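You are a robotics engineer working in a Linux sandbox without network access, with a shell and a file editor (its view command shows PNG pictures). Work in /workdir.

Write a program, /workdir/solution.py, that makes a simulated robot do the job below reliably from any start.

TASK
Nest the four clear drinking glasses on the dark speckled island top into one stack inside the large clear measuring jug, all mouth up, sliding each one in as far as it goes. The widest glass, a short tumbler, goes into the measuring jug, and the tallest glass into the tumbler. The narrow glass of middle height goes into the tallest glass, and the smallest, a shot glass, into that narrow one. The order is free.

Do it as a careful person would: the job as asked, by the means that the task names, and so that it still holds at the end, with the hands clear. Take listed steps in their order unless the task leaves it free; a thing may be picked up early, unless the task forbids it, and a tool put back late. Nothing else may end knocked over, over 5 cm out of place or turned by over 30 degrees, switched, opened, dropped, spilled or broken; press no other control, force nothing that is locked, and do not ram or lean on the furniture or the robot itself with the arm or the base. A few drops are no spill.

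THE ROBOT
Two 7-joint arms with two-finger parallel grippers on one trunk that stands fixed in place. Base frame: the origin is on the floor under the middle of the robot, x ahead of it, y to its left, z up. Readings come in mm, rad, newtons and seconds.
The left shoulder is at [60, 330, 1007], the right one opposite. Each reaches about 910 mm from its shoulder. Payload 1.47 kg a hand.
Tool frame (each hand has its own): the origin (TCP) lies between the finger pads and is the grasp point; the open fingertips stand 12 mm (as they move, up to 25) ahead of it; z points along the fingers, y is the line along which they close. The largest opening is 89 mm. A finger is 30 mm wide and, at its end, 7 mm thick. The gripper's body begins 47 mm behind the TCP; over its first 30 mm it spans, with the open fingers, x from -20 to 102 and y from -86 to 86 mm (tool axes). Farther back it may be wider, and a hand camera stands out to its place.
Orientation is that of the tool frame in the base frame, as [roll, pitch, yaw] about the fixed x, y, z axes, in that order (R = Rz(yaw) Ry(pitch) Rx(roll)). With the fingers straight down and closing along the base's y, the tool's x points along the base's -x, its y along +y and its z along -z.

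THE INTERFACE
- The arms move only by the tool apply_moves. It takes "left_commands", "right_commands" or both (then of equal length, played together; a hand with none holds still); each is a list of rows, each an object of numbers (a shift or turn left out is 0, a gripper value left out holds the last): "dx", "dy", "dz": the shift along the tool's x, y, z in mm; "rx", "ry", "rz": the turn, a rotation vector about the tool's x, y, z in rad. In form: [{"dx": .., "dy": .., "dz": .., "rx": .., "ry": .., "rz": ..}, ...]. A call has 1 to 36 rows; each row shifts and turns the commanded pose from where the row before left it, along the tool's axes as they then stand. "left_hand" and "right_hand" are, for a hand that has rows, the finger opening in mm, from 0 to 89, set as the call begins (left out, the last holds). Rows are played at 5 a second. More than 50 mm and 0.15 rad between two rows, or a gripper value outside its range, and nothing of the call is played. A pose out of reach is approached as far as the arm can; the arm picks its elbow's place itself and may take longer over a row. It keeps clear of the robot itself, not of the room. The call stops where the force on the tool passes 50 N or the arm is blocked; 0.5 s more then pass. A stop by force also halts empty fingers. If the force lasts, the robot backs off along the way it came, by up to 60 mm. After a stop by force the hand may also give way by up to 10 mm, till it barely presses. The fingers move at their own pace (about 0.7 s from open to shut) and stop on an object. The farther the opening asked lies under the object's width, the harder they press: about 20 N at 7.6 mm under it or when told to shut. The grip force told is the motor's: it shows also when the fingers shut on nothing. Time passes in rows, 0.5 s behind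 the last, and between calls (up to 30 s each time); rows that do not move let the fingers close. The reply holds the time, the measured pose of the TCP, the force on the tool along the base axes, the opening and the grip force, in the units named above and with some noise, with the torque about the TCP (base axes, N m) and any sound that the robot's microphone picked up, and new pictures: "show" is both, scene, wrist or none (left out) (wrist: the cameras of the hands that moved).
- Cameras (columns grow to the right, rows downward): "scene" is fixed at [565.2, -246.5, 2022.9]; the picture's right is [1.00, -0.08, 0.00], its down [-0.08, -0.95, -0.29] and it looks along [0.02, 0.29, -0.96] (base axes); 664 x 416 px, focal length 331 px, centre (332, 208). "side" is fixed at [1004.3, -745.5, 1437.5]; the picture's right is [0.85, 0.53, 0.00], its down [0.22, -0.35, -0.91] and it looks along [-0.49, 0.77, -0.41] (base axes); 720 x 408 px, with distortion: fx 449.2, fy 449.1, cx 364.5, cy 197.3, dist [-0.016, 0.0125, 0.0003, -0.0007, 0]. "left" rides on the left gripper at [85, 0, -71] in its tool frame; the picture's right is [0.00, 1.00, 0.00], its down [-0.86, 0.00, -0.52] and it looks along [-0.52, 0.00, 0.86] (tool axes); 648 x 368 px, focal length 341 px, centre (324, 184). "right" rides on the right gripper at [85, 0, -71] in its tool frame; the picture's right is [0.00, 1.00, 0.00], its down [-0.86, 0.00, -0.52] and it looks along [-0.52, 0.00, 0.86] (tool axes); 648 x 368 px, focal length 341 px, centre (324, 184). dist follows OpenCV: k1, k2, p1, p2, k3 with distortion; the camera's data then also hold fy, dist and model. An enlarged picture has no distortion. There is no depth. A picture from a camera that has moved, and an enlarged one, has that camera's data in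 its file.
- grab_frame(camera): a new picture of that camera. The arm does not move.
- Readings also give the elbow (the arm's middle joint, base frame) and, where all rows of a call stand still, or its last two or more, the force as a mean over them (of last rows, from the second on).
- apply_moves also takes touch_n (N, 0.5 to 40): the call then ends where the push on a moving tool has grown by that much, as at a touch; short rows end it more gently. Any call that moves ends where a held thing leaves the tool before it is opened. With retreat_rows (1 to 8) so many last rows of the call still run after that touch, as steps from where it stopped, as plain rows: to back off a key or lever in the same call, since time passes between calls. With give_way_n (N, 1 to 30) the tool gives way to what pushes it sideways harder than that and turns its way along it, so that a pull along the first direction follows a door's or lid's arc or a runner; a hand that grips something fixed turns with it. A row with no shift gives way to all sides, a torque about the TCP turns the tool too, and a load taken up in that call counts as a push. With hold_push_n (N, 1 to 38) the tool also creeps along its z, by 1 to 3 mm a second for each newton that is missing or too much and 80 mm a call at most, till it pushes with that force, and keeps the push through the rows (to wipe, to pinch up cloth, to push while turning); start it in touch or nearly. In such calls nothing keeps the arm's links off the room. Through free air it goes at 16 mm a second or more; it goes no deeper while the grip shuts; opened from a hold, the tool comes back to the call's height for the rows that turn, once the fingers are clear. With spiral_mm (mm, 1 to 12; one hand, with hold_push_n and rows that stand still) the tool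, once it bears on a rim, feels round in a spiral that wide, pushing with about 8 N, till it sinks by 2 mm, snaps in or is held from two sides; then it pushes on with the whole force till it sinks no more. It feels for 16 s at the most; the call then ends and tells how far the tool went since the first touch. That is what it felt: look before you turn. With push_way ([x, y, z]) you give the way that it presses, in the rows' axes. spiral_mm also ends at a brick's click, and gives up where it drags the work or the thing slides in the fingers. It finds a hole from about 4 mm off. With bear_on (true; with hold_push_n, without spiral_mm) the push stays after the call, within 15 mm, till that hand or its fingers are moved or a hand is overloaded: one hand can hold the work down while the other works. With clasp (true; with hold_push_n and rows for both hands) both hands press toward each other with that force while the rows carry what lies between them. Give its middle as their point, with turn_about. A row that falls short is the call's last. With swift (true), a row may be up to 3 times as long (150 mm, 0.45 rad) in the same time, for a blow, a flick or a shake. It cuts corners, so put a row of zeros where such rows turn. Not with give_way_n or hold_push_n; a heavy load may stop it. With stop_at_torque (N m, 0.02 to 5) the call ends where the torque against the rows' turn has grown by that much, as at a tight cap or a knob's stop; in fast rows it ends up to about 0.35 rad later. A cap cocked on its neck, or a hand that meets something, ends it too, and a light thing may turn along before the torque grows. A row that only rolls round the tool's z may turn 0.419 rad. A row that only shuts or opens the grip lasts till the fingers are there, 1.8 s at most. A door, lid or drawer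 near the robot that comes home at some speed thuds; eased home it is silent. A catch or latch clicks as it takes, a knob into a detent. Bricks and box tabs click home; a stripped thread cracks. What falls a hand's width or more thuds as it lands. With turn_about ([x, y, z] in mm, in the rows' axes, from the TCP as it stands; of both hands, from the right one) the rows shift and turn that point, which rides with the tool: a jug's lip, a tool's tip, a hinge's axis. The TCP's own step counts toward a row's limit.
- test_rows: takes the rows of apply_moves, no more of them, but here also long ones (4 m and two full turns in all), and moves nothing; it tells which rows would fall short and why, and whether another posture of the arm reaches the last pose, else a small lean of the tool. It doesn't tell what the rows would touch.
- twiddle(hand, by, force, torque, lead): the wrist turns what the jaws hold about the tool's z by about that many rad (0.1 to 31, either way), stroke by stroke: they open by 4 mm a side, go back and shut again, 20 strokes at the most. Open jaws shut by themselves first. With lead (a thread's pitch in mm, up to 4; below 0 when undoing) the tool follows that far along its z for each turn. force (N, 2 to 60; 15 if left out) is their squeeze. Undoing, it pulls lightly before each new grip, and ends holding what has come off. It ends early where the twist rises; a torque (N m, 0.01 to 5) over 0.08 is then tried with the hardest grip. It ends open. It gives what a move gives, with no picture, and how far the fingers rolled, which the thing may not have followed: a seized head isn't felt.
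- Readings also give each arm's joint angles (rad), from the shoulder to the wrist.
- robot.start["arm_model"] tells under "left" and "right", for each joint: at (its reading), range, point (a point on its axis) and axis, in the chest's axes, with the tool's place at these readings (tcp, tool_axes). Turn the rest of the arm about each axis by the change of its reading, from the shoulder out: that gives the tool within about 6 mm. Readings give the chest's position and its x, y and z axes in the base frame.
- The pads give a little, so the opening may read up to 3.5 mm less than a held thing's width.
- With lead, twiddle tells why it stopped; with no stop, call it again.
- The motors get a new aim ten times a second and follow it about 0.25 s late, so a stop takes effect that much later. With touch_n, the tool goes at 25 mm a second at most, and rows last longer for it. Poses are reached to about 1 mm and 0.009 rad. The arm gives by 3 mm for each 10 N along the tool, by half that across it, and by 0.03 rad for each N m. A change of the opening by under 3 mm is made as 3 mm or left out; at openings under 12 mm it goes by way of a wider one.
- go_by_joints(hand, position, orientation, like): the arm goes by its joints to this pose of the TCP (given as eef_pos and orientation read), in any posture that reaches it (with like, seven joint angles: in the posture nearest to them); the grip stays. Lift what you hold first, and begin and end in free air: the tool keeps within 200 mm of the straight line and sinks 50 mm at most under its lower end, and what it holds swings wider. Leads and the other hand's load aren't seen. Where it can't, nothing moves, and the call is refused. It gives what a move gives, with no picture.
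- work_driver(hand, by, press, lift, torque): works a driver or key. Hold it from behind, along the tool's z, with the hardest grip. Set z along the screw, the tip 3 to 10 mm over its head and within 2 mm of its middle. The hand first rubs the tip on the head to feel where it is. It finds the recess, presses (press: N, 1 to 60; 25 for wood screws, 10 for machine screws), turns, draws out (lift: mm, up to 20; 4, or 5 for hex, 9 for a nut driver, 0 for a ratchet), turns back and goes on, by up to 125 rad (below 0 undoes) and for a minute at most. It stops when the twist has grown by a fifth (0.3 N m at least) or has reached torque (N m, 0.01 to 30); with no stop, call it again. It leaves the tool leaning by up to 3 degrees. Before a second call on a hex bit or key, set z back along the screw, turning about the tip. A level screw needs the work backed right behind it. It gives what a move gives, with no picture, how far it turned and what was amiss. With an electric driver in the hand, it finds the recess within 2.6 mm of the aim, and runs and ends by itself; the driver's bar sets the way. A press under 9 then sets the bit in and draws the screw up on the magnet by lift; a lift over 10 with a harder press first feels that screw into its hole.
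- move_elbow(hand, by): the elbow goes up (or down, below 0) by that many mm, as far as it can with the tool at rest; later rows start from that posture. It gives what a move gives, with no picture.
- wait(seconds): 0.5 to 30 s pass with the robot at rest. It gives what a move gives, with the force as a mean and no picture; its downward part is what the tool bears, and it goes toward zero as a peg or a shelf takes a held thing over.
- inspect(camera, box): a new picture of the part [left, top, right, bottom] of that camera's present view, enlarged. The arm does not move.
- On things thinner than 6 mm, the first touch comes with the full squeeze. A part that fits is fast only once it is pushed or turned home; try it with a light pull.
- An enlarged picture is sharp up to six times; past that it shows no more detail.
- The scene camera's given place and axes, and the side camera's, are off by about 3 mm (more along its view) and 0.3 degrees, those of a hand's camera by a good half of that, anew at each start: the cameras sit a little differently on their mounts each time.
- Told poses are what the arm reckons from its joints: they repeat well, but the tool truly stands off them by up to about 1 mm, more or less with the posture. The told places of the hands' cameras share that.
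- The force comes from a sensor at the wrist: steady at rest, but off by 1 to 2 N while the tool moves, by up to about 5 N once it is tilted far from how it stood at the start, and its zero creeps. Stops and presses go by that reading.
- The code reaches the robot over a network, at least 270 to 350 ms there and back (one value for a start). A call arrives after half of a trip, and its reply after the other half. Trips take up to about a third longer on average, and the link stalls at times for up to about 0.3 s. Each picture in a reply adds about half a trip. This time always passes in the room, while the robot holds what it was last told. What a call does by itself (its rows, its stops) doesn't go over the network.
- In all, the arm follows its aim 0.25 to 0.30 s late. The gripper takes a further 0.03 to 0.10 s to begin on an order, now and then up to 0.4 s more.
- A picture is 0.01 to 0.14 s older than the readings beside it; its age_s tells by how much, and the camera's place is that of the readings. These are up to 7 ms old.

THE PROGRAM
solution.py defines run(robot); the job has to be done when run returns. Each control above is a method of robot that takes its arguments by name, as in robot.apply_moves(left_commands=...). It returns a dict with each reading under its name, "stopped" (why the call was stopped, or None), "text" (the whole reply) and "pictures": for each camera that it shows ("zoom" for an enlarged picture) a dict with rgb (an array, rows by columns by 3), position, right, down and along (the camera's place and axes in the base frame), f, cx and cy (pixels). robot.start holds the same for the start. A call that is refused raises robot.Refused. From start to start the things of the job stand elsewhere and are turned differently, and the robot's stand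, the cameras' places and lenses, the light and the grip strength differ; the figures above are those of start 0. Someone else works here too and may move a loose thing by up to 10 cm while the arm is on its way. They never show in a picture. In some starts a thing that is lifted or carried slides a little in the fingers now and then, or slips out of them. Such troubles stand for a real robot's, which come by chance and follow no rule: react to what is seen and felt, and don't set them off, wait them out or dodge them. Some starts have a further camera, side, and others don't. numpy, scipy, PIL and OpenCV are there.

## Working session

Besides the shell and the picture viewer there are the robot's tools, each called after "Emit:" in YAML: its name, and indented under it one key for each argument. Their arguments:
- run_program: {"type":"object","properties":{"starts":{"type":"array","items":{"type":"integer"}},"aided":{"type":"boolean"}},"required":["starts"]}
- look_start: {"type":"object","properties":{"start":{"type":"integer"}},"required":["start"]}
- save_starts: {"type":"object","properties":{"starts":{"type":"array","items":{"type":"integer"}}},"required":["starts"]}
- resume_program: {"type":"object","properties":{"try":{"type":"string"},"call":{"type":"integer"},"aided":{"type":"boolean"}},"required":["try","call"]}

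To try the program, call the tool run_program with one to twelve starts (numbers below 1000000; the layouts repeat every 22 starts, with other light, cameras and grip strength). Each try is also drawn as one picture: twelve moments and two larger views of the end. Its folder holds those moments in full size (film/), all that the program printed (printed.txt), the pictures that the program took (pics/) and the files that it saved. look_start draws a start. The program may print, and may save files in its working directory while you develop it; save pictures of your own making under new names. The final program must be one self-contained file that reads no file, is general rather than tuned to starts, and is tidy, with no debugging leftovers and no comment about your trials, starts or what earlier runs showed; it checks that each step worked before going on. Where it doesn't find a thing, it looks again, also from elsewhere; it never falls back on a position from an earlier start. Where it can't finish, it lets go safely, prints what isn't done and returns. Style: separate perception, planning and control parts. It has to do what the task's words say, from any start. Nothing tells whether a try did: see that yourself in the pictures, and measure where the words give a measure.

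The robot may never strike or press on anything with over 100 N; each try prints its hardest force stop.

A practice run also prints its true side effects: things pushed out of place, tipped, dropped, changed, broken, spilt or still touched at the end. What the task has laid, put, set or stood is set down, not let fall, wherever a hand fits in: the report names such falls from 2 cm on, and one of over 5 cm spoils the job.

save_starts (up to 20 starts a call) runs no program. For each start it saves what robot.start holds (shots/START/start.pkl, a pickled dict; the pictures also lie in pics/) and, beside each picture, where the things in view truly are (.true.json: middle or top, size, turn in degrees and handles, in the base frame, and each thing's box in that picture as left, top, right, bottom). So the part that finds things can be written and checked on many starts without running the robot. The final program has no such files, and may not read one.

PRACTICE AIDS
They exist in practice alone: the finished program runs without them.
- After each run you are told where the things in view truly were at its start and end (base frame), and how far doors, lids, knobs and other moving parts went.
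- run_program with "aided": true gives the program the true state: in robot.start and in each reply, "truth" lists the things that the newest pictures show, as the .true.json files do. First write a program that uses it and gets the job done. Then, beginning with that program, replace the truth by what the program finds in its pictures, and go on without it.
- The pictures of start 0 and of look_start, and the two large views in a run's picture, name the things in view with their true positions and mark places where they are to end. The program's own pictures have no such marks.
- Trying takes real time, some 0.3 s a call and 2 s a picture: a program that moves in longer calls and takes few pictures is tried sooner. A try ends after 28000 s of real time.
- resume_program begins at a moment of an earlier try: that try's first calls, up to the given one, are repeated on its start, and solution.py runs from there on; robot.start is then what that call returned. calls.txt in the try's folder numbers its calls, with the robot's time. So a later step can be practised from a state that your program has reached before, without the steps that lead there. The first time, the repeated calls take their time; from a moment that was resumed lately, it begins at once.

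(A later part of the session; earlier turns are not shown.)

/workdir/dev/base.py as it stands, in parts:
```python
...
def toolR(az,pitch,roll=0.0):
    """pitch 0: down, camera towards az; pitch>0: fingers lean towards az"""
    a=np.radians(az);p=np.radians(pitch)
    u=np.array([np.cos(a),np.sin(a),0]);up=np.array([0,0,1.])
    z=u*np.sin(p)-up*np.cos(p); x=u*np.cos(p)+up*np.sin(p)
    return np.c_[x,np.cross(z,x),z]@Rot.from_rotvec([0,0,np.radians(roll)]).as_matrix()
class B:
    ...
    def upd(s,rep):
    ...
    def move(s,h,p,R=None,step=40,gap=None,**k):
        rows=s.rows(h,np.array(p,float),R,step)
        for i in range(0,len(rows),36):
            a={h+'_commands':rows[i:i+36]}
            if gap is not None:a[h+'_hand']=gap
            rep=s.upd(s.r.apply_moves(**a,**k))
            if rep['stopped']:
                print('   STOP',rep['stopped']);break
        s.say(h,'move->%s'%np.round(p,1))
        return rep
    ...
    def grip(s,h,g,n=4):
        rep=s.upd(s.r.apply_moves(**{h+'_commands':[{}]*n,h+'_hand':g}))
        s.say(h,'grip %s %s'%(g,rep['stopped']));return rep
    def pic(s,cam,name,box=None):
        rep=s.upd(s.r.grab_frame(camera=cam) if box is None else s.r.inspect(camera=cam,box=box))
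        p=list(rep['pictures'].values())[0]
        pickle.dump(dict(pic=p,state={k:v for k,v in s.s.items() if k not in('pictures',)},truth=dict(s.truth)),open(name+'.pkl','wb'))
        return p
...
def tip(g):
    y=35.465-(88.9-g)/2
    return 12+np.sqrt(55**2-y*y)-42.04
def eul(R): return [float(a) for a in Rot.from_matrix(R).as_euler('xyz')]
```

Emit:
run_program:
  starts: [13,35,57]
  aided: true

```text
start 13: the program ran to its end; ended at 99 s after 61 calls; force stops 0; side effects: tall glass is still touched; picture: runs/008_start13/film.png
truly, at the start (base frame, mm): tumbler middle [592.0, 190.0, 950.0], turned -29.0 degrees; measuring jug top [789.0, 67.0, 904.0], turned 0.0 degrees; tall glass middle [605.0, 12.0, 970.0], turned -40.0 degrees; tumbler top [592.0, 190.0, 908.0], turned -29.0 degrees; cider glass middle [559.0, 333.0, 955.0], turned -80.0 degrees; tall glass top [605.0, 12.0, 908.0], turned -40.0 degrees; tot glass middle [886.0, -142.0, 938.0], turned 53.0 degrees; cider glass top [559.0, 333.0, 908.0], turned -80.0 degrees
truly, at the end (base frame, mm): tumbler middle [590.0, 190.0, 950.0], turned -26.0 degrees; measuring jug top [789.0, 67.0, 904.0], turned 0.0 degrees; tall glass middle [591.0, 190.0, 1008.0], turned 7.0 degrees; tumbler top [590.0, 190.0, 908.0], turned -26.0 degrees; cider glass middle [559.0, 333.0, 955.0], turned -80.0 degrees; tall glass top [590.0, 190.0, 946.0], turned 7.0 degrees; tot glass middle [886.0, -142.0, 938.0], turned 53.0 degrees; cider glass top [559.0, 333.0, 908.0], turned -80.0 degrees; milk jug middle [730.0, 228.0, 960.0], turned -100.0 degrees; measuring jug middle [804.0, 67.0, 972.0], turned 0.0 degrees; egg middle [786.0, 379.0, 936.0], turned -176.0 degrees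; egg middle [730.0, 427.0, 936.0], turned -176.0 degrees; small egg rack middle [784.0, 405.0, 918.0], turned -176.0 degrees; egg middle [782.0, 431.0, 936.0], turned -176.0 degrees; egg middle [838.0, 382.0, 936.0], turned -176.0 degrees; soup bowl middle [904.0, 250.0, 930.0], turned 180.0 degrees
truly, parts that move: string drawer slides from 0 (shut) to 257 (open) mm: 0 at the start, 0 to 0 on the way, 0 at the end
, -0.03, -2.61] 61.6 28.1
   T tall glass [593.0, 190.0, 987.0] 0 [917.0, 1058.0] -36.0
-29.0
   STOP stopped in row 13 (left hand): the force on the tool changed by as much as was asked; the commanded pose now lies on the row's line, as far along as the tool got
touch 8 [592.2, 190.2, 1063.7] [-0.21, 0.56, -2.76] 61.6 27.7
   T tall glass [592.0, 190.0, 988.0] 0 [917.0, 1058.0] -32.0
-29.0
   STOP stopped in row 14 (left hand): the force on the tool changed by as much as was asked; the commanded pose now lies on the row's line, as far along as the tool got
touch 11 [592.1, 189.6, 1064.1] [-0.38, 0.39, -2.88] 61.6 28.3
   T tall glass [592.0, 189.0, 988.0] 1 [917.0, 1058.0] -29.0
-29.0
   STOP stopped in row 14 (left hand): the force on the tool changed by as much as was asked; the commanded pose now lies on the row's line, as far along as the tool got
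touch 15 [591.7, 189.8, 1063.9] [-0.11, 0.23, -2.67] 61.6 27.3
   T tall glass [592.0, 190.0, 988.0] 1 [917.0, 1058.0] -25.0
-29.0
   STOP stopped in row 13 (left hand): the force on the tool changed by as much as was asked; the commanded pose now lies on the row's line, as far along as the tool got
touch 20 [592.3, 190.0, 1063.9] [-0.19, 0.09, -2.95] 61.6 28.1
   T tall glass [592.0, 190.0, 988.0] 1 [917.0, 1058.0] -20.0
-29.0
   STOP stopped in row 14 (left hand): the force on the tool changed by as much as was asked; the commanded pose now lies on the row's line, as far along as the tool got
touch 25 [591.9, 190.2, 1063.9] [-0.35, -0.03, -2.67] 61.6 27.7
   T tall glass [592.0, 190.0, 988.0] 1 [917.0, 1058.0] -15.0
-29.0
   STOP stopped in row 14 (left hand): the force on the tool changed by as much as was asked; the commanded pose now lies on the row's line, as far along as the tool got
touch 29 [592.2, 189.6, 1063.7] [-0.08, -0.01, -2.71] 61.6 27.8
   T tall glass [592.0, 189.0, 987.0] 1 [917.0, 1058.0] -11.0
-27.0
   STOP stopped in row 15 (left hand): the force on the tool changed by as much as was asked; the commanded pose now lies on the row's line, as far along as the tool got
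touch 38 [592.2, 189.8, 1063.9] [-0.56, 0.03, -2.76] 61.6 27.5
   T tall glass [592.0, 189.0, 988.0] 1 [917.0, 1058.0] -2.0
-27.0
   STOP stopped in row 15 (left hand): the force on the tool changed by as much as was asked; the commanded pose now lies on the row's line, as far along as the tool got
touch 47 [592.4, 189.7, 1064.1] [-0.04, 0.04, -2.54] 61.6 27.5
   T tall glass [592.0, 190.0, 988.0] 1 [917.0, 1058.0] 7.0
-27.0

start 35: the program ran to its end; ended at 63 s after 38 calls; force stops 0; side effects: none; picture: runs/008_start35/film.png
truly, at the start (base frame, mm): tumbler middle [592.0, 190.0, 950.0], turned -29.0 degrees; measuring jug top [789.0, 67.0, 904.0], turned 0.0 degrees; tall glass middle [605.0, 12.0, 970.0], turned -40.0 degrees; tumbler top [592.0, 190.0, 908.0], turned -29.0 degrees; cider glass middle [559.0, 333.0, 955.0], turned -80.0 degrees; tall glass top [605.0, 12.0, 908.0], turned -40.0 degrees; tot glass middle [886.0, -142.0, 938.0], turned 53.0 degrees; cider glass top [559.0, 333.0, 908.0], turned -80.0 degrees
truly, at the end (base frame, mm): tumbler middle [592.0, 190.0, 950.0], turned -29.0 degrees; measuring jug top [789.0, 67.0, 904.0], turned 0.0 degrees; tall glass middle [605.0, 12.0, 970.0], turned -40.0 degrees; tumbler top [592.0, 190.0, 908.0], turned -29.0 degrees; cider glass middle [605.0, 12.0, 977.0], turned -81.0 degrees; tall glass top [605.0, 12.0, 908.0], turned -40.0 degrees; tot glass middle [605.0, 12.0, 1015.0], turned 51.0 degrees; cider glass top [605.0, 12.0, 930.0], turned -81.0 degrees; measuring jug middle [804.0, 67.0, 972.0], turned 0.0 degrees; milk jug middle [730.0, 229.0, 960.0], turned -100.0 degrees; egg middle [730.0, 427.0, 936.0], turned -176.0 degrees; egg middle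 [786.0, 379.0, 936.0], turned -176.0 degrees; soup bowl middle [904.0, 250.0, 930.0], turned -180.0 degrees; egg middle [782.0, 431.0, 936.0], turned -176.0 degrees; small egg rack middle [784.0, 405.0, 918.0], turned -176.0 degrees
truly, parts that move: napkin drawer slides from 0 (shut) to 257 (open) mm: 0 at the start, 0 to 0 on the way, 0 at the end; string drawer slides from 0 (shut) to 257 (open) mm: 0 at the start, 0 to 0 on the way, 0 at the end
   T cider glass [559.0, 333.0, 955.0] 0 [900.0, 1010.0] -80.0
   T tall glass [605.0, 12.0, 970.0] 0 [900.0, 1040.0] -40.0
   T tall glass [605.0, 12.0, 970.0] 0 [900.0, 1040.0] -40.0
   STOP stopped in row 25 (left hand): the force on the tool changed by as much as was asked; the commanded pose now lies on the row's line, as far along as the tool got
touch [604.4, 11.5, 1065.9] [0.19, -0.01, -0.02] 53.2 28.0
   T cider glass [605.0, 12.0, 999.0] 0 [944.0, 1054.0] -80.0
   T cider glass [605.0, 12.0, 978.0] 0 [923.0, 1033.0] -81.0
   T tot glass [886.0, -142.0, 938.0] 0 [900.0, 975.0] 53.0
   T tot glass [886.0, -142.0, 938.0] 0 [900.0, 975.0] 53.0
   T cider glass [605.0, 12.0, 978.0] 0 [923.0, 1033.0] -81.0
   STOP stopped in row 19 (right hand): the force on the tool changed by as much as was asked; the commanded pose now lies on the row's line, as far along as the tool got
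touch [605.0, 12.3, 1066.3] [-0.19, -0.5, 0.35] 45.9 27.8
   T tot glass [605.0, 12.0, 1021.0] 1 [983.0, 1059.0] 52.0
clock: 60.1
left_eef_pos: [452.4, 329.4, 1200.4]
left_orientation: [3.14, 0.0, -0.353]
left_force: [0.2, 0.3, -0.1]
left_mean force: [0.19, 0.43, -0.05]
left_moment: [-0.07, 0.02, 0.01]
left_finger_gap: 79.5
left_grip_force: 0.1
left_joint angles: [0.234, -0.197, -0.192, 1.567, -0.037, 1.766, -0.316]
left_elbow: [55.8, 341.0, 1304.0]
right_eef_pos: [605.0, 12.3, 1066.3]
right_orientation: [3.142, -0.876, 0.225]
right_force: [0.0, -0.1, 0.2]
right_mean force: [-0.05, -0.1, 0.19]
right_moment: [-0.01, 0.07, 0.0]
right_finger_gap: 80.1
right_grip_force: 0.0
right_joint angles: [0.098, 0.124, 0.503, 1.951, -0.981, 0.393, 1.143]
right_elbow: [139.1, -297.0, 1291.9]
right joints allow a turn about the tool's z of: [1.92, -4.189]
chest position: [0.2, -0.0, 1007.0]
chest axes: [[1.0, 0.0, 0.0], [0.0, 1.0, 0.0], [0.0, 0.0, 1.0]]
   T tot glass [605.0, 12.0, 1015.0] 1 [977.0, 1053.0] 51.0
   T cider glass [605.0, 12.0, 977.0] 0 [922.0, 1032.0] -81.0

start 57: the program ran to its end; ended at 153 s after 81 calls; force stops 0; side effects: cider glass is still touched; picture: runs/008_start57/film.png
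truly, at the start (base frame, mm): tumbler middle [592.0, 190.0, 950.0], turned -29.0 degrees; measuring jug top [789.0, 67.0, 904.0], turned 0.0 degrees; tall glass middle [605.0, 12.0, 970.0], turned -40.0 degrees; tumbler top [592.0, 190.0, 908.0], turned -29.0 degrees; cider glass middle [559.0, 333.0, 955.0], turned -80.0 degrees; tall glass top [605.0, 12.0, 908.0], turned -40.0 degrees; tot glass middle [886.0, -142.0, 938.0], turned 53.0 degrees; cider glass top [559.0, 333.0, 908.0], turned -80.0 degrees
truly, at the end (base frame, mm): tumbler middle [592.0, 190.0, 950.0], turned -29.0 degrees; measuring jug top [789.0, 67.0, 904.0], turned 0.0 degrees; tall glass middle [605.0, 12.0, 970.0], turned -40.0 degrees; tumbler top [592.0, 190.0, 908.0], turned -29.0 degrees; cider glass middle [559.0, 321.0, 956.0], turned -71.0 degrees; tall glass top [605.0, 12.0, 908.0], turned -40.0 degrees; tot glass middle [886.0, -142.0, 938.0], turned 53.0 degrees; cider glass top [558.0, 320.0, 909.0], turned -71.0 degrees; milk jug middle [730.0, 228.0, 960.0], turned -100.0 degrees; egg middle [730.0, 427.0, 936.0], turned -176.0 degrees; egg middle [786.0, 379.0, 936.0], turned -176.0 degrees; egg middle [782.0, 431.0, 936.0], turned -176.0 degrees; small egg rack middle [784.0, 405.0, 918.0], turned -176.0 degrees; egg middle [838.0, 382.0, 936.0], turned -176.0 degrees; egg middle [834.0, 434.0, 936.0], turned -176.0 degrees; measuring jug middle [804.0, 67.0, 972.0], turned 0.0 degrees
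truly, parts that move: napkin drawer slides from 0 (shut) to 257 (open) mm: 0 at the start, 0 to 0 on the way, 0 at the end
   T cider glass [559.0, 333.0, 955.0] 0 [900.0, 1010.0] -80.0
lift 25 7 [558.7, 332.8, 1032.7] [-0.15, -0.09, -1.91] 24.4 0.1
   T cider glass [559.0, 333.0, 960.0] 1 [904.0, 1015.0] -81.0
   T cider glass [559.0, 333.0, 960.0] 1 [904.0, 1015.0] -81.0
None
   T cider glass [559.0, 332.0, 959.0] 1 [904.0, 1015.0] -80.0
   T cider glass [560.0, 334.0, 955.0] 0 [900.0, 1010.0] -79.0
lift 29 7 [560.7, 334.2, 1032.9] [-0.03, -0.18, -1.94] 29.2 0.1
   T cider glass [561.0, 334.0, 960.0] 1 [905.0, 1016.0] -79.0
   T cider glass [561.0, 334.0, 960.0] 1 [905.0, 1016.0] -79.0
None
   T cider glass [560.0, 334.0, 960.0] 1 [905.0, 1016.0] -79.0
   T cider glass [559.0, 333.0, 955.0] 0 [900.0, 1010.0] -78.0
lift 34 7 [559.7, 332.7, 1032.9] [0.01, -0.24, -1.86] 34.0 0.1
   T cider glass [560.0, 333.0, 961.0] 0 [906.0, 1017.0] -78.0
   T cider glass [560.0, 333.0, 961.0] 0 [906.0, 1016.0] -78.0
None
   T cider glass [559.0, 333.0, 961.0] 0 [906.0, 1016.0] -78.0
   T cider glass [559.0, 335.0, 955.0] 0 [900.0, 1010.0] -76.0
lift 42 7 [559.0, 335.0, 1032.7] [0.16, -0.16, -1.92] 43.2 0.1
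   T cider glass [559.0, 335.0, 961.0] 0 [906.0, 1017.0] -75.0
   T cider glass [559.0, 335.0, 961.0] 0 [906.0, 1017.0] -75.0
None
   T cider glass [558.0, 335.0, 961.0] 0 [906.0, 1016.0] -75.0
   T cider glass [561.0, 337.0, 955.0] 0 [900.0, 1010.0] -74.0
lift 30 16 [560.9, 336.8, 1023.4] [-0.01, -0.1, -1.76] 30.4 0.0
   T cider glass [561.0, 337.0, 959.0] 0 [903.0, 1014.0] -73.0
   T cider glass [561.0, 337.0, 959.0] 0 [903.0, 1014.0] -73.0
None
   T cider glass [558.0, 326.0, 957.0] 7 [898.0, 1016.0] -72.0
   T cider glass [557.0, 320.0, 955.0] 0 [900.0, 1010.0] -72.0
   T cider glass [557.0, 320.0, 955.0] 0 [900.0, 1010.0] -72.0
lift 40 16 [557.0, 320.4, 1023.9] [0.18, 0.01, -1.62] 40.5 0.0
   T cider glass [557.0, 320.0, 962.0] 0 [906.0, 1017.0] -71.0
   T cider glass [557.0, 320.0, 962.0] 0 [906.0, 1017.0] -71.0
None
   T cider glass [557.0, 320.0, 955.0] 0 [900.0, 1010.0] -70.0
```

```bash
cd /workdir; cat > dev/e7.py <<'E'
SH={'left':np.array([60,330.]),'right':np.array([60,-330.])}
def run(robot):
    import os
    st=int(os.getcwd().split('start')[-1])
    b=B(robot)
    say=b.say;b.say=lambda *a:None
    H,W=robot.start['pictures']['scene']['rgb'].shape[:2]
    for i in range(2):
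        for j in range(2): b.pic('scene','tile%d%d'%(i,j),[j*W//2,i*H//2,(j+1)*W//2,(i+1)*H//2])
    def ready(h):
        az=20 if h=='left' else -20
        p=SH[h]+340*np.array([np.cos(np.radians(az)),np.sin(np.radians(az))])
        r=b.upd(robot.go_by_joints(hand=h,position=[*p,1260],orientation=eul(toolR(az,20)),like=[-.35,-.5,0,1.7,0,1.5,0]))
        return r
    for h in SH: print(ready(h)[h+'_joint angles'])
    P={k:np.array(v['centre'][:2]) for k,v in b.truth.items() if k in('tumbler','tall glass','cider glass','tot glass')}
    P['jug']=np.array(b.truth['measuring jug top']['top'][:2])
    for h in SH:
        o='left' if h=='right' else 'right'
        L=[(k,p) for k,p in P.items() if np.linalg.norm(p-SH[h])<=np.linalg.norm(p-SH[o]) or k=='jug']
        L.sort(key=lambda kp:np.arctan2(*(kp[1]-SH[h])[::-1])*(1 if h=='right' else -1))
        for k,p in L:
            d=p-SH[h];r=np.linalg.norm(d);az=np.degrees(np.arctan2(d[1],d[0]))
            q=SH[h]+d/r*np.clip(r-120,330,640)
            b.move(h,[*q,1260],toolR(az,43),step=48)
            b.pic(h,'view_%s_%s'%(h,k[:3]))
        ready(h)
    if st!=16:return
    h='left'
    def T(n,cam='scene'):
        b.upd(robot.grab_frame(camera=cam));t=b.truth[n];print('   T',n,t['centre'],t['tilt'],t['foot_top_z'],'jug',b.truth['measuring jug top']['top']);return np.array(t['centre'][:2]),t['foot_top_z'][1]
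    def pose(p,top,pitch,depth=8,gap=69):
        d=p-SH[h];az=np.degrees(np.arctan2(d[1],d[0]));R=toolR(az,pitch);u=np.r_[d/np.linalg.norm(d),0]
        t=np.tan(np.radians(pitch));mid=(min(depth/t,30*np.cos(np.radians(pitch)))-depth*t)/2
        c=np.r_[p,top-depth]-u*mid
        return c-R@[-15,0,tip(gap)],R,u
    for pitch in (20,35,45,55):
        p,top=T('tumbler')
        for i in range(3):
            g,R,u=pose(p,top,pitch);b.move(h,g+[0,0,45],R,gap=89);b.pic(h,'hover%d'%pitch);p2=np.array(b.truth['tumbler']['centre'][:2])
            if np.linalg.norm(p2-p)<2:break
            p=p2
        b.move(h,g,R,step=10);b.grip(h,0);b.move(h,g+[0,0,160],R,step=20)
        for off in (0,12):
            b.pic(h,'x');j=np.array(b.truth['measuring jug top']['top'][:2]);g2,R2,u=pose(j,1004,pitch);g2=g2+u*off
            if off==0:
                b.move(h,g2-u*60+[0,0,155],R2,step=20);b.pic(h,'overjug%d'%pitch);j=np.array(b.truth['measuring jug top']['top'][:2]);g2,R2,u=pose(j,1004,pitch);b.move(h,g2-u*20+[0,0,150],R2,step=20)
            b.move(h,g2+[0,0,45],R2,step=15);b.move(h,g2-[0,0,3],R2,step=3,touch_n=3);print('pitch',pitch,'off',off,'short',b.pose(h)[0]-g2);T('tumbler',h)
            b.move(h,g2+[0,0,45],R2,step=15)
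        b.move(h,g2-u*25+[0,0,150],R2,step=20);b.move(h,g+[0,0,160],R,step=20);b.move(h,g+[0,0,10],R,step=20);b.move(h,g-[0,0,2],R,step=4,touch_n=4);b.grip(h,89);b.move(h,g+[0,0,60],R)
E
sed -i "s/print('   STOP',rep\['stopped'\])/print('   STOP',rep['stopped'][:70])/" dev/base.py
sed -i 's/if st!=16:return/if st!=11:return/' dev/e7.py
cat dev/base.py dev/e7.py > solution.py
```

```text
(no output)
```

Emit:
run_program:
  starts: [11,0,1,2,3,4,5,6,7,8,9,14]
  aided: true

```text
start 11: the program ran to its end; ended at 193 s after 120 calls; force stops 0; side effects: none; picture: runs/009_start11/film.png
truly, at the start (base frame, mm): tumbler middle [539.0, 135.0, 950.0], turned 13.0 degrees; measuring jug top [610.0, 0.0, 904.0], turned 0.0 degrees; tall glass middle [610.0, -353.0, 970.0], turned -5.0 degrees; tumbler top [539.0, 135.0, 908.0], turned 13.0 degrees; cider glass middle [528.0, 285.0, 955.0], turned 156.0 degrees; tall glass top [610.0, -353.0, 908.0], turned -5.0 degrees; tot glass middle [811.0, -63.0, 938.0], turned -162.0 degrees; cider glass top [528.0, 285.0, 908.0], turned 156.0 degrees; measuring jug middle [625.0, 0.0, 972.0], turned 0.0 degrees
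truly, at the end (base frame, mm): tumbler middle [542.0, 130.0, 950.0], turned 13.0 degrees; measuring jug top [607.0, -2.0, 904.0], turned 1.0 degrees; tall glass middle [610.0, -353.0, 970.0], turned -5.0 degrees; tumbler top [542.0, 130.0, 908.0], turned 13.0 degrees; cider glass middle [528.0, 285.0, 955.0], turned 156.0 degrees; tall glass top [610.0, -353.0, 908.0], turned -5.0 degrees; tot glass middle [811.0, -63.0, 938.0], turned -162.0 degrees; cider glass top [528.0, 285.0, 908.0], turned 156.0 degrees; measuring jug middle [622.0, -1.0, 972.0], turned 1.0 degrees; milk jug middle [676.0, 228.0, 960.0], turned -100.0 degrees; egg middle [732.0, 379.0, 936.0], turned -176.0 degrees; egg middle [676.0, 427.0, 936.0], turned -176.0 degrees; string drawer middle [648.0, 40.0, 743.0], slid to 0.0 (shut 0.0, open 257.0); soup bowl middle [850.0, 250.0, 930.0], turned 180.0 degrees; small egg rack middle [730.0, 405.0, 918.0], turned -176.0 degrees; egg middle [784.0, 382.0, 936.0], turned -176.0 degrees
truly, parts that move: string drawer slides from 0 (shut) to 257 (open) mm: 0 at the start, 0 to 0 on the way, 0 at the end
[-0.344, -0.569, -0.003, 1.81, -0.003, 1.555, 0.0]
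[-0.354, -0.572, 0.003, 1.813, 0.002, 1.553, -0.003]
   T tumbler [539.0, 135.0, 950.0] 0 [900.0, 1000.0] jug [610.0, 0.0, 904.0]
   STOP stopped in row 16 (left hand): the force on the tool changed by as muc
pitch 20 off 0 short [0.07 0.56 3.51]
   T tumbler [609.0, -1.0, 958.0] 0 [907.0, 1008.0] jug [610.0, 0.0, 904.0]
   STOP stopped in row 17 (left hand): the force on the tool changed by as muc
pitch 20 off 12 short [ 1.38 -0.67  0.91]
   T tumbler [621.0, -7.0, 955.0] 0 [905.0, 1005.0] jug [609.0, -1.0, 904.0]
   T tumbler [539.0, 134.0, 950.0] 0 [900.0, 1000.0] jug [609.0, -1.0, 904.0]
   STOP stopped in row 15 (left hand): the force on the tool changed by as muc
pitch 35 off 0 short [0.25 0.71 9.69]
   T tumbler [609.0, -1.0, 965.0] 0 [915.0, 1016.0] jug [608.0, -1.0, 904.0]
   STOP stopped in row 16 (left hand): the force on the tool changed by as muc
pitch 35 off 12 short [-0.02  0.51  5.89]
   T tumbler [618.0, -8.0, 961.0] 0 [911.0, 1011.0] jug [608.0, -1.0, 904.0]
   T tumbler [539.0, 132.0, 950.0] 0 [900.0, 1000.0] jug [608.0, -1.0, 904.0]
   STOP stopped in row 12 (left hand): the force on the tool changed by as muc
pitch 45 off 0 short [ 1.23 -0.15 16.98]
   T tumbler [610.0, -2.0, 971.0] 1 [921.0, 1022.0] jug [608.0, -1.0, 904.0]
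   STOP stopped in row 15 (left hand): the force on the tool changed by as muc
pitch 45 off 12 short [ 1.06 -0.04 10.48]
   T tumbler [619.0, -9.0, 965.0] 0 [914.0, 1015.0] jug [608.0, -1.0, 904.0]
   STOP stopped in row 4 (left hand): the force on the tool changed by as much
   T tumbler [541.0, 131.0, 950.0] 0 [900.0, 1000.0] jug [607.0, -1.0, 904.0]
   STOP stopped in row 10 (left hand): the force on the tool changed by as muc
pitch 55 off 0 short [-0.36  0.44 23.8 ]
   T tumbler [606.0, -2.0, 978.0] 0 [927.0, 1028.0] jug [607.0, -1.0, 904.0]
   STOP stopped in row 12 (left hand): the force on the tool changed by as muc
pitch 55 off 12 short [-0.82 -0.65 16.9 ]
   T tumbler [615.0, -9.0, 971.0] 0 [920.0, 1021.0] jug [607.0, -1.0, 904.0]
   STOP stopped in row 4 (left hand): the force on the tool changed by as much

start 0: the program ran to its end; ended at 30 s after 20 calls; force stops 0; side effects: none; picture: runs/009_start0/film.png
truly, at the start (base frame, mm): tumbler middle [513.0, 159.0, 950.0], turned 97.0 degrees; measuring jug top [895.0, 61.0, 904.0], turned 33.0 degrees; tall glass middle [626.0, -320.0, 970.0], turned -148.0 degrees; tumbler top [513.0, 159.0, 908.0], turned 97.0 degrees; cider glass middle [565.0, 404.0, 955.0], turned 106.0 degrees; tall glass top [626.0, -320.0, 908.0], turned -148.0 degrees; tot glass middle [911.0, -86.0, 938.0], turned -109.0 degrees; cider glass top [565.0, 404.0, 908.0], turned 106.0 degrees
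truly, at the end (base frame, mm): tumbler middle [513.0, 159.0, 950.0], turned 97.0 degrees; measuring jug top [895.0, 61.0, 904.0], turned 33.0 degrees; tall glass middle [626.0, -320.0, 970.0], turned -148.0 degrees; tumbler top [513.0, 159.0, 908.0], turned 97.0 degrees; cider glass middle [565.0, 404.0, 955.0], turned 106.0 degrees; tall glass top [626.0, -320.0, 908.0], turned -148.0 degrees; tot glass middle [911.0, -86.0, 938.0], turned -109.0 degrees; cider glass top [565.0, 404.0, 908.0], turned 106.0 degrees
[-0.353, -0.571, 0.0, 1.812, 0.005, 1.553, -0.003]
[-0.354, -0.571, 0.003, 1.812, 0.002, 1.555, 0.0]

start 1: the program ran to its end; ended at 32 s after 20 calls; force stops 0; side effects: none; picture: runs/009_start1/film.png
truly, at the start (base frame, mm): tumbler middle [580.0, -28.0, 950.0], turned -94.0 degrees; measuring jug top [799.0, 55.0, 904.0], turned 172.0 degrees; tall glass middle [726.0, -231.0, 970.0], turned 132.0 degrees; tumbler top [580.0, -28.0, 908.0], turned -94.0 degrees; cider glass middle [579.0, 393.0, 955.0], turned -29.0 degrees; tall glass top [726.0, -231.0, 908.0], turned 132.0 degrees; tot glass middle [863.0, -167.0, 938.0], turned -149.0 degrees; cider glass top [579.0, 393.0, 908.0], turned -29.0 degrees
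truly, at the end (base frame, mm): tumbler middle [580.0, -28.0, 950.0], turned -94.0 degrees; measuring jug top [799.0, 55.0, 904.0], turned 172.0 degrees; tall glass middle [726.0, -231.0, 970.0], turned 132.0 degrees; tumbler top [580.0, -28.0, 908.0], turned -94.0 degrees; cider glass middle [579.0, 393.0, 955.0], turned -29.0 degrees; tall glass top [726.0, -231.0, 908.0], turned 132.0 degrees; tot glass middle [863.0, -167.0, 938.0], turned -149.0 degrees; cider glass top [579.0, 393.0, 908.0], turned -29.0 degrees
[-0.358, -0.572, 0.002, 1.812, 0.005, 1.555, -0.005]
[-0.328, -0.572, -0.014, 1.812, -0.005, 1.553, 0.005]

start 2: the program ran to its end; ended at 30 s after 20 calls; force stops 0; side effects: none; picture: runs/009_start2/film.png
truly, at the start (base frame, mm): tumbler middle [578.0, 78.0, 950.0], turned 100.0 degrees; measuring jug top [782.0, 43.0, 904.0], turned -20.0 degrees; tall glass middle [738.0, -254.0, 970.0], turned 84.0 degrees; tumbler top [578.0, 78.0, 908.0], turned 100.0 degrees; cider glass middle [636.0, 531.0, 955.0], turned 180.0 degrees; tall glass top [738.0, -254.0, 908.0], turned 84.0 degrees; tot glass middle [773.0, -109.0, 938.0], turned -144.0 degrees; cider glass top [636.0, 531.0, 908.0], turned 180.0 degrees
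truly, at the end (base frame, mm): tumbler middle [578.0, 78.0, 950.0], turned 100.0 degrees; measuring jug top [782.0, 43.0, 904.0], turned -20.0 degrees; tall glass middle [738.0, -254.0, 970.0], turned 84.0 degrees; tumbler top [578.0, 78.0, 908.0], turned 100.0 degrees; cider glass middle [636.0, 531.0, 955.0], turned 180.0 degrees; tall glass top [738.0, -254.0, 908.0], turned 84.0 degrees; tot glass middle [773.0, -109.0, 938.0], turned -144.0 degrees; cider glass top [636.0, 531.0, 908.0], turned 180.0 degrees
[-0.351, -0.571, 0.0, 1.812, 0.002, 1.553, 0.003]
[-0.34, -0.576, -0.003, 1.819, -0.005, 1.548, 0.007]

start 3: the program ran to its end; ended at 30 s after 20 calls; force stops 0; side effects: none; picture: runs/009_start3/film.png
truly, at the start (base frame, mm): tumbler middle [516.0, 269.0, 950.0], turned -111.0 degrees; measuring jug top [612.0, 0.0, 904.0], turned 0.0 degrees; tall glass middle [537.0, -252.0, 970.0], turned -14.0 degrees; tumbler top [516.0, 269.0, 908.0], turned -111.0 degrees; cider glass middle [542.0, 486.0, 955.0], turned 176.0 degrees; tall glass top [537.0, -252.0, 908.0], turned -14.0 degrees; tot glass middle [727.0, -110.0, 938.0], turned -19.0 degrees; cider glass top [542.0, 486.0, 908.0], turned 176.0 degrees; measuring jug middle [627.0, 0.0, 972.0], turned 0.0 degrees
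truly, at the end (base frame, mm): tumbler middle [516.0, 269.0, 950.0], turned -111.0 degrees; measuring jug top [612.0, 0.0, 904.0], turned 0.0 degrees; tall glass middle [537.0, -252.0, 970.0], turned -14.0 degrees; tumbler top [516.0, 269.0, 908.0], turned -111.0 degrees; cider glass middle [542.0, 486.0, 955.0], turned 176.0 degrees; tall glass top [537.0, -252.0, 908.0], turned -14.0 degrees; tot glass middle [727.0, -110.0, 938.0], turned -19.0 degrees; cider glass top [542.0, 486.0, 908.0], turned 176.0 degrees; egg middle [678.0, 427.0, 936.0], turned -176.0 degrees
[-0.339, -0.574, -0.007, 1.815, -0.002, 1.548, 0.002]
[-0.328, -0.572, -0.01, 1.815, -0.01, 1.552, 0.009]

start 4: the program ran to its end; ended at 29 s after 20 calls; force stops 0; side effects: none; picture: runs/009_start4/film.png
truly, at the start (base frame, mm): tumbler middle [528.0, 75.0, 950.0], turned -174.0 degrees; measuring jug top [862.0, -37.0, 904.0], turned 137.0 degrees; tall glass middle [513.0, -231.0, 970.0], turned -46.0 degrees; tumbler top [528.0, 75.0, 908.0], turned -174.0 degrees; cider glass middle [503.0, 483.0, 955.0], turned 78.0 degrees; tall glass top [513.0, -231.0, 908.0], turned -46.0 degrees; tot glass middle [736.0, -173.0, 938.0], turned 72.0 degrees; cider glass top [503.0, 483.0, 908.0], turned 78.0 degrees
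truly, at the end (base frame, mm): tumbler middle [528.0, 75.0, 950.0], turned -174.0 degrees; measuring jug top [862.0, -37.0, 904.0], turned 137.0 degrees; tall glass middle [513.0, -231.0, 970.0], turned -46.0 degrees; tumbler top [528.0, 75.0, 908.0], turned -174.0 degrees; cider glass middle [503.0, 483.0, 955.0], turned 78.0 degrees; tall glass top [513.0, -231.0, 908.0], turned -46.0 degrees; tot glass middle [736.0, -173.0, 938.0], turned 72.0 degrees; cider glass top [503.0, 483.0, 908.0], turned 78.0 degrees
[-0.346, -0.574, -0.003, 1.813, 0.0, 1.552, 0.002]
[-0.349, -0.571, 0.002, 1.81, -0.002, 1.557, 0.003]

start 5: the program ran to its end; ended at 29 s after 20 calls; force stops 0; side effects: none; picture: runs/009_start5/film.png
truly, at the start (base frame, mm): tumbler middle [620.0, 53.0, 950.0], turned -70.0 degrees; measuring jug top [789.0, -196.0, 904.0], turned 95.0 degrees; tall glass middle [727.0, -327.0, 970.0], turned 130.0 degrees; tumbler top [620.0, 53.0, 908.0], turned -70.0 degrees; cider glass middle [647.0, 311.0, 955.0], turned 108.0 degrees; tall glass top [727.0, -327.0, 908.0], turned 130.0 degrees; tot glass middle [896.0, -100.0, 938.0], turned -173.0 degrees; cider glass top [647.0, 311.0, 908.0], turned 108.0 degrees
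truly, at the end (base frame, mm): tumbler middle [620.0, 53.0, 950.0], turned -70.0 degrees; measuring jug top [789.0, -196.0, 904.0], turned 95.0 degrees; tall glass middle [727.0, -327.0, 970.0], turned 130.0 degrees; tumbler top [620.0, 53.0, 908.0], turned -70.0 degrees; cider glass middle [647.0, 311.0, 955.0], turned 108.0 degrees; tall glass top [727.0, -327.0, 908.0], turned 130.0 degrees; tot glass middle [896.0, -100.0, 938.0], turned -173.0 degrees; cider glass top [647.0, 311.0, 908.0], turned 108.0 degrees
[-0.342, -0.574, -0.003, 1.815, -0.003, 1.552, 0.003]
[-0.349, -0.574, 0.0, 1.817, -0.002, 1.552, 0.003]

start 6: the program ran to its end; ended at 31 s after 20 calls; force stops 0; side effects: none; picture: runs/009_start6/film.png
truly, at the start (base frame, mm): tumbler middle [550.0, 117.0, 950.0], turned 88.0 degrees; measuring jug top [745.0, 109.0, 904.0], turned -10.0 degrees; tall glass middle [556.0, -4.0, 970.0], turned -133.0 degrees; tumbler top [550.0, 117.0, 908.0], turned 88.0 degrees; cider glass middle [536.0, 326.0, 955.0], turned 103.0 degrees; tall glass top [556.0, -4.0, 908.0], turned -133.0 degrees; tot glass middle [893.0, -15.0, 938.0], turned 44.0 degrees; cider glass top [536.0, 326.0, 908.0], turned 103.0 degrees
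truly, at the end (base frame, mm): tumbler middle [550.0, 117.0, 950.0], turned 88.0 degrees; measuring jug top [745.0, 109.0, 904.0], turned -10.0 degrees; tall glass middle [556.0, -4.0, 970.0], turned -133.0 degrees; tumbler top [550.0, 117.0, 908.0], turned 88.0 degrees; cider glass middle [536.0, 326.0, 955.0], turned 103.0 degrees; tall glass top [556.0, -4.0, 908.0], turned -133.0 degrees; tot glass middle [893.0, -15.0, 938.0], turned 44.0 degrees; cider glass top [536.0, 326.0, 908.0], turned 103.0 degrees; sugar pot lid middle [692.0, -590.0, 978.0], turned -180.0 degrees
[-0.351, -0.572, 0.0, 1.815, 0.002, 1.55, 0.002]
[-0.358, -0.576, 0.005, 1.819, 0.003, 1.55, 0.005]

start 7: the program ran to its end; ended at 32 s after 20 calls; force stops 0; side effects: none; picture: runs/009_start7/film.png
truly, at the start (base frame, mm): tumbler middle [526.0, 297.0, 950.0], turned 151.0 degrees; measuring jug top [753.0, 3.0, 904.0], turned -43.0 degrees; tall glass middle [512.0, -42.0, 970.0], turned 160.0 degrees; tumbler top [526.0, 297.0, 908.0], turned 151.0 degrees; cider glass middle [690.0, 478.0, 955.0], turned -96.0 degrees; tall glass top [512.0, -42.0, 908.0], turned 160.0 degrees; tot glass middle [947.0, -196.0, 938.0], turned 66.0 degrees; cider glass top [690.0, 478.0, 908.0], turned -96.0 degrees
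truly, at the end (base frame, mm): tumbler middle [526.0, 297.0, 950.0], turned 151.0 degrees; measuring jug top [753.0, 3.0, 904.0], turned -43.0 degrees; tall glass middle [512.0, -42.0, 970.0], turned 160.0 degrees; tumbler top [526.0, 297.0, 908.0], turned 151.0 degrees; cider glass middle [690.0, 478.0, 955.0], turned -96.0 degrees; tall glass top [512.0, -42.0, 908.0], turned 160.0 degrees; tot glass middle [947.0, -196.0, 938.0], turned 66.0 degrees; cider glass top [690.0, 478.0, 908.0], turned -96.0 degrees
[-0.347, -0.574, -0.002, 1.815, 0.002, 1.552, 0.0]
[-0.328, -0.574, -0.012, 1.815, -0.009, 1.552, 0.009]

start 8: the program ran to its end; ended at 32 s after 20 calls; force stops 0; side effects: none; picture: runs/009_start8/film.png
truly, at the start (base frame, mm): tumbler middle [685.0, 92.0, 950.0], turned 150.0 degrees; measuring jug top [848.0, -14.0, 904.0], turned -117.0 degrees; tall glass middle [542.0, -40.0, 970.0], turned -84.0 degrees; tumbler top [685.0, 92.0, 908.0], turned 150.0 degrees; cider glass middle [598.0, 545.0, 955.0], turned 29.0 degrees; tall glass top [542.0, -40.0, 908.0], turned -84.0 degrees; tot glass middle [747.0, -184.0, 938.0], turned 174.0 degrees; cider glass top [598.0, 545.0, 908.0], turned 29.0 degrees
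truly, at the end (base frame, mm): tumbler middle [685.0, 92.0, 950.0], turned 150.0 degrees; measuring jug top [848.0, -14.0, 904.0], turned -117.0 degrees; tall glass middle [542.0, -40.0, 970.0], turned -84.0 degrees; tumbler top [685.0, 92.0, 908.0], turned 150.0 degrees; cider glass middle [598.0, 545.0, 955.0], turned 29.0 degrees; tall glass top [542.0, -40.0, 908.0], turned -84.0 degrees; tot glass middle [747.0, -184.0, 938.0], turned 174.0 degrees; cider glass top [598.0, 545.0, 908.0], turned 29.0 degrees
[-0.354, -0.574, 0.003, 1.815, 0.002, 1.552, 0.0]
[-0.344, -0.571, -0.005, 1.812, 0.0, 1.553, 0.002]

start 9: the program ran to its end; ended at 29 s after 20 calls; force stops 0; side effects: none; picture: runs/009_start9/film.png
truly, at the start (base frame, mm): tumbler middle [607.0, 164.0, 950.0], turned 170.0 degrees; measuring jug top [735.0, -171.0, 904.0], turned 0.0 degrees; tall glass middle [553.0, -386.0, 970.0], turned -59.0 degrees; tumbler top [607.0, 164.0, 908.0], turned 170.0 degrees; cider glass middle [538.0, 368.0, 955.0], turned -78.0 degrees; tall glass top [553.0, -386.0, 908.0], turned -59.0 degrees; tot glass middle [920.0, -196.0, 938.0], turned 122.0 degrees; cider glass top [538.0, 368.0, 908.0], turned -78.0 degrees
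truly, at the end (base frame, mm): tumbler middle [607.0, 164.0, 950.0], turned 170.0 degrees; measuring jug top [735.0, -171.0, 904.0], turned 0.0 degrees; tall glass middle [553.0, -386.0, 970.0], turned -59.0 degrees; tumbler top [607.0, 164.0, 908.0], turned 170.0 degrees; cider glass middle [538.0, 368.0, 955.0], turned -78.0 degrees; tall glass top [553.0, -386.0, 908.0], turned -59.0 degrees; tot glass middle [920.0, -196.0, 938.0], turned 122.0 degrees; cider glass top [538.0, 368.0, 908.0], turned -78.0 degrees
[-0.342, -0.574, -0.005, 1.815, -0.003, 1.553, 0.0]
[-0.332, -0.569, -0.009, 1.81, -0.009, 1.557, 0.012]

start 14: the program ran to its end; ended at 32 s after 20 calls; force stops 0; side effects: none; picture: runs/009_start14/film.png
truly, at the start (base frame, mm): tumbler middle [578.0, -292.0, 950.0], turned -174.0 degrees; measuring jug top [550.0, -491.0, 904.0], turned 117.0 degrees; tall glass middle [221.0, -675.0, 970.0], turned 3.0 degrees; tumbler top [578.0, -292.0, 908.0], turned -174.0 degrees; cider glass middle [791.0, -123.0, 955.0], turned 168.0 degrees; tall glass top [221.0, -675.0, 908.0], turned 3.0 degrees; tot glass middle [438.0, -613.0, 938.0], turned 113.0 degrees; cider glass top [791.0, -123.0, 908.0], turned 168.0 degrees
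truly, at the end (base frame, mm): tumbler middle [578.0, -292.0, 950.0], turned -174.0 degrees; measuring jug top [550.0, -491.0, 904.0], turned 117.0 degrees; tall glass middle [221.0, -675.0, 970.0], turned 3.0 degrees; tumbler top [578.0, -292.0, 908.0], turned -174.0 degrees; cider glass middle [791.0, -123.0, 955.0], turned 168.0 degrees; tall glass top [221.0, -675.0, 908.0], turned 3.0 degrees; tot glass middle [438.0, -613.0, 938.0], turned 113.0 degrees; cider glass top [791.0, -123.0, 908.0], turned 168.0 degrees; measuring jug middle [544.0, -478.0, 972.0], turned 117.0 degrees
[-0.342, -0.572, -0.007, 1.813, 0.002, 1.553, 0.003]
[-0.347, -0.572, 0.0, 1.813, -0.002, 1.553, 0.002]
```

```bash
cd /workdir; cat > dev/data.py <<'E'
import pickle,glob,numpy as np,cv2
def load(run):
    T=[[pickle.load(open(f'{run}/tile{i}{j}.pkl','rb')) for j in range(2)] for i in range(2)]
    sc=dict(T[0][0]['pic']);sc['rgb']=np.vstack([np.hstack([t['pic']['rgb'] for t in r]) for r in T])
    vs=[pickle.load(open(f,'rb')) for f in sorted(glob.glob(f'{run}/view_*.pkl'))]
    return sc,[v['pic'] for v in vs],vs[0]['truth'],T
E
cd dev; python3 -c "
from data import *
sc,vs,tr,T=load('../runs/009_start5')
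for r in T:
  for t in r: print({k:v for k,v in t['pic'].items() if k in('f','cx','cy')},t['pic']['rgb'].shape)
cv2.imwrite('../v/a.png',sc['rgb'][...,::-1])
cv2.imwrite('../v/b.png',np.vstack([np.hstack([v['rgb'] for v in vs[i:i+2]]) for i in (0,2,4)])[...,::-1])
"
```

```text
{'f': 783.3, 'cx': 664.0, 'cy': 416.0} (416, 664, 3)
{'f': 783.3, 'cx': 0.0, 'cy': 416.0} (416, 664, 3)
{'f': 783.3, 'cx': 664.0, 'cy': 0.0} (416, 664, 3)
{'f': 783.3, 'cx': 0.0, 'cy': 0.0} (416, 664, 3)
```

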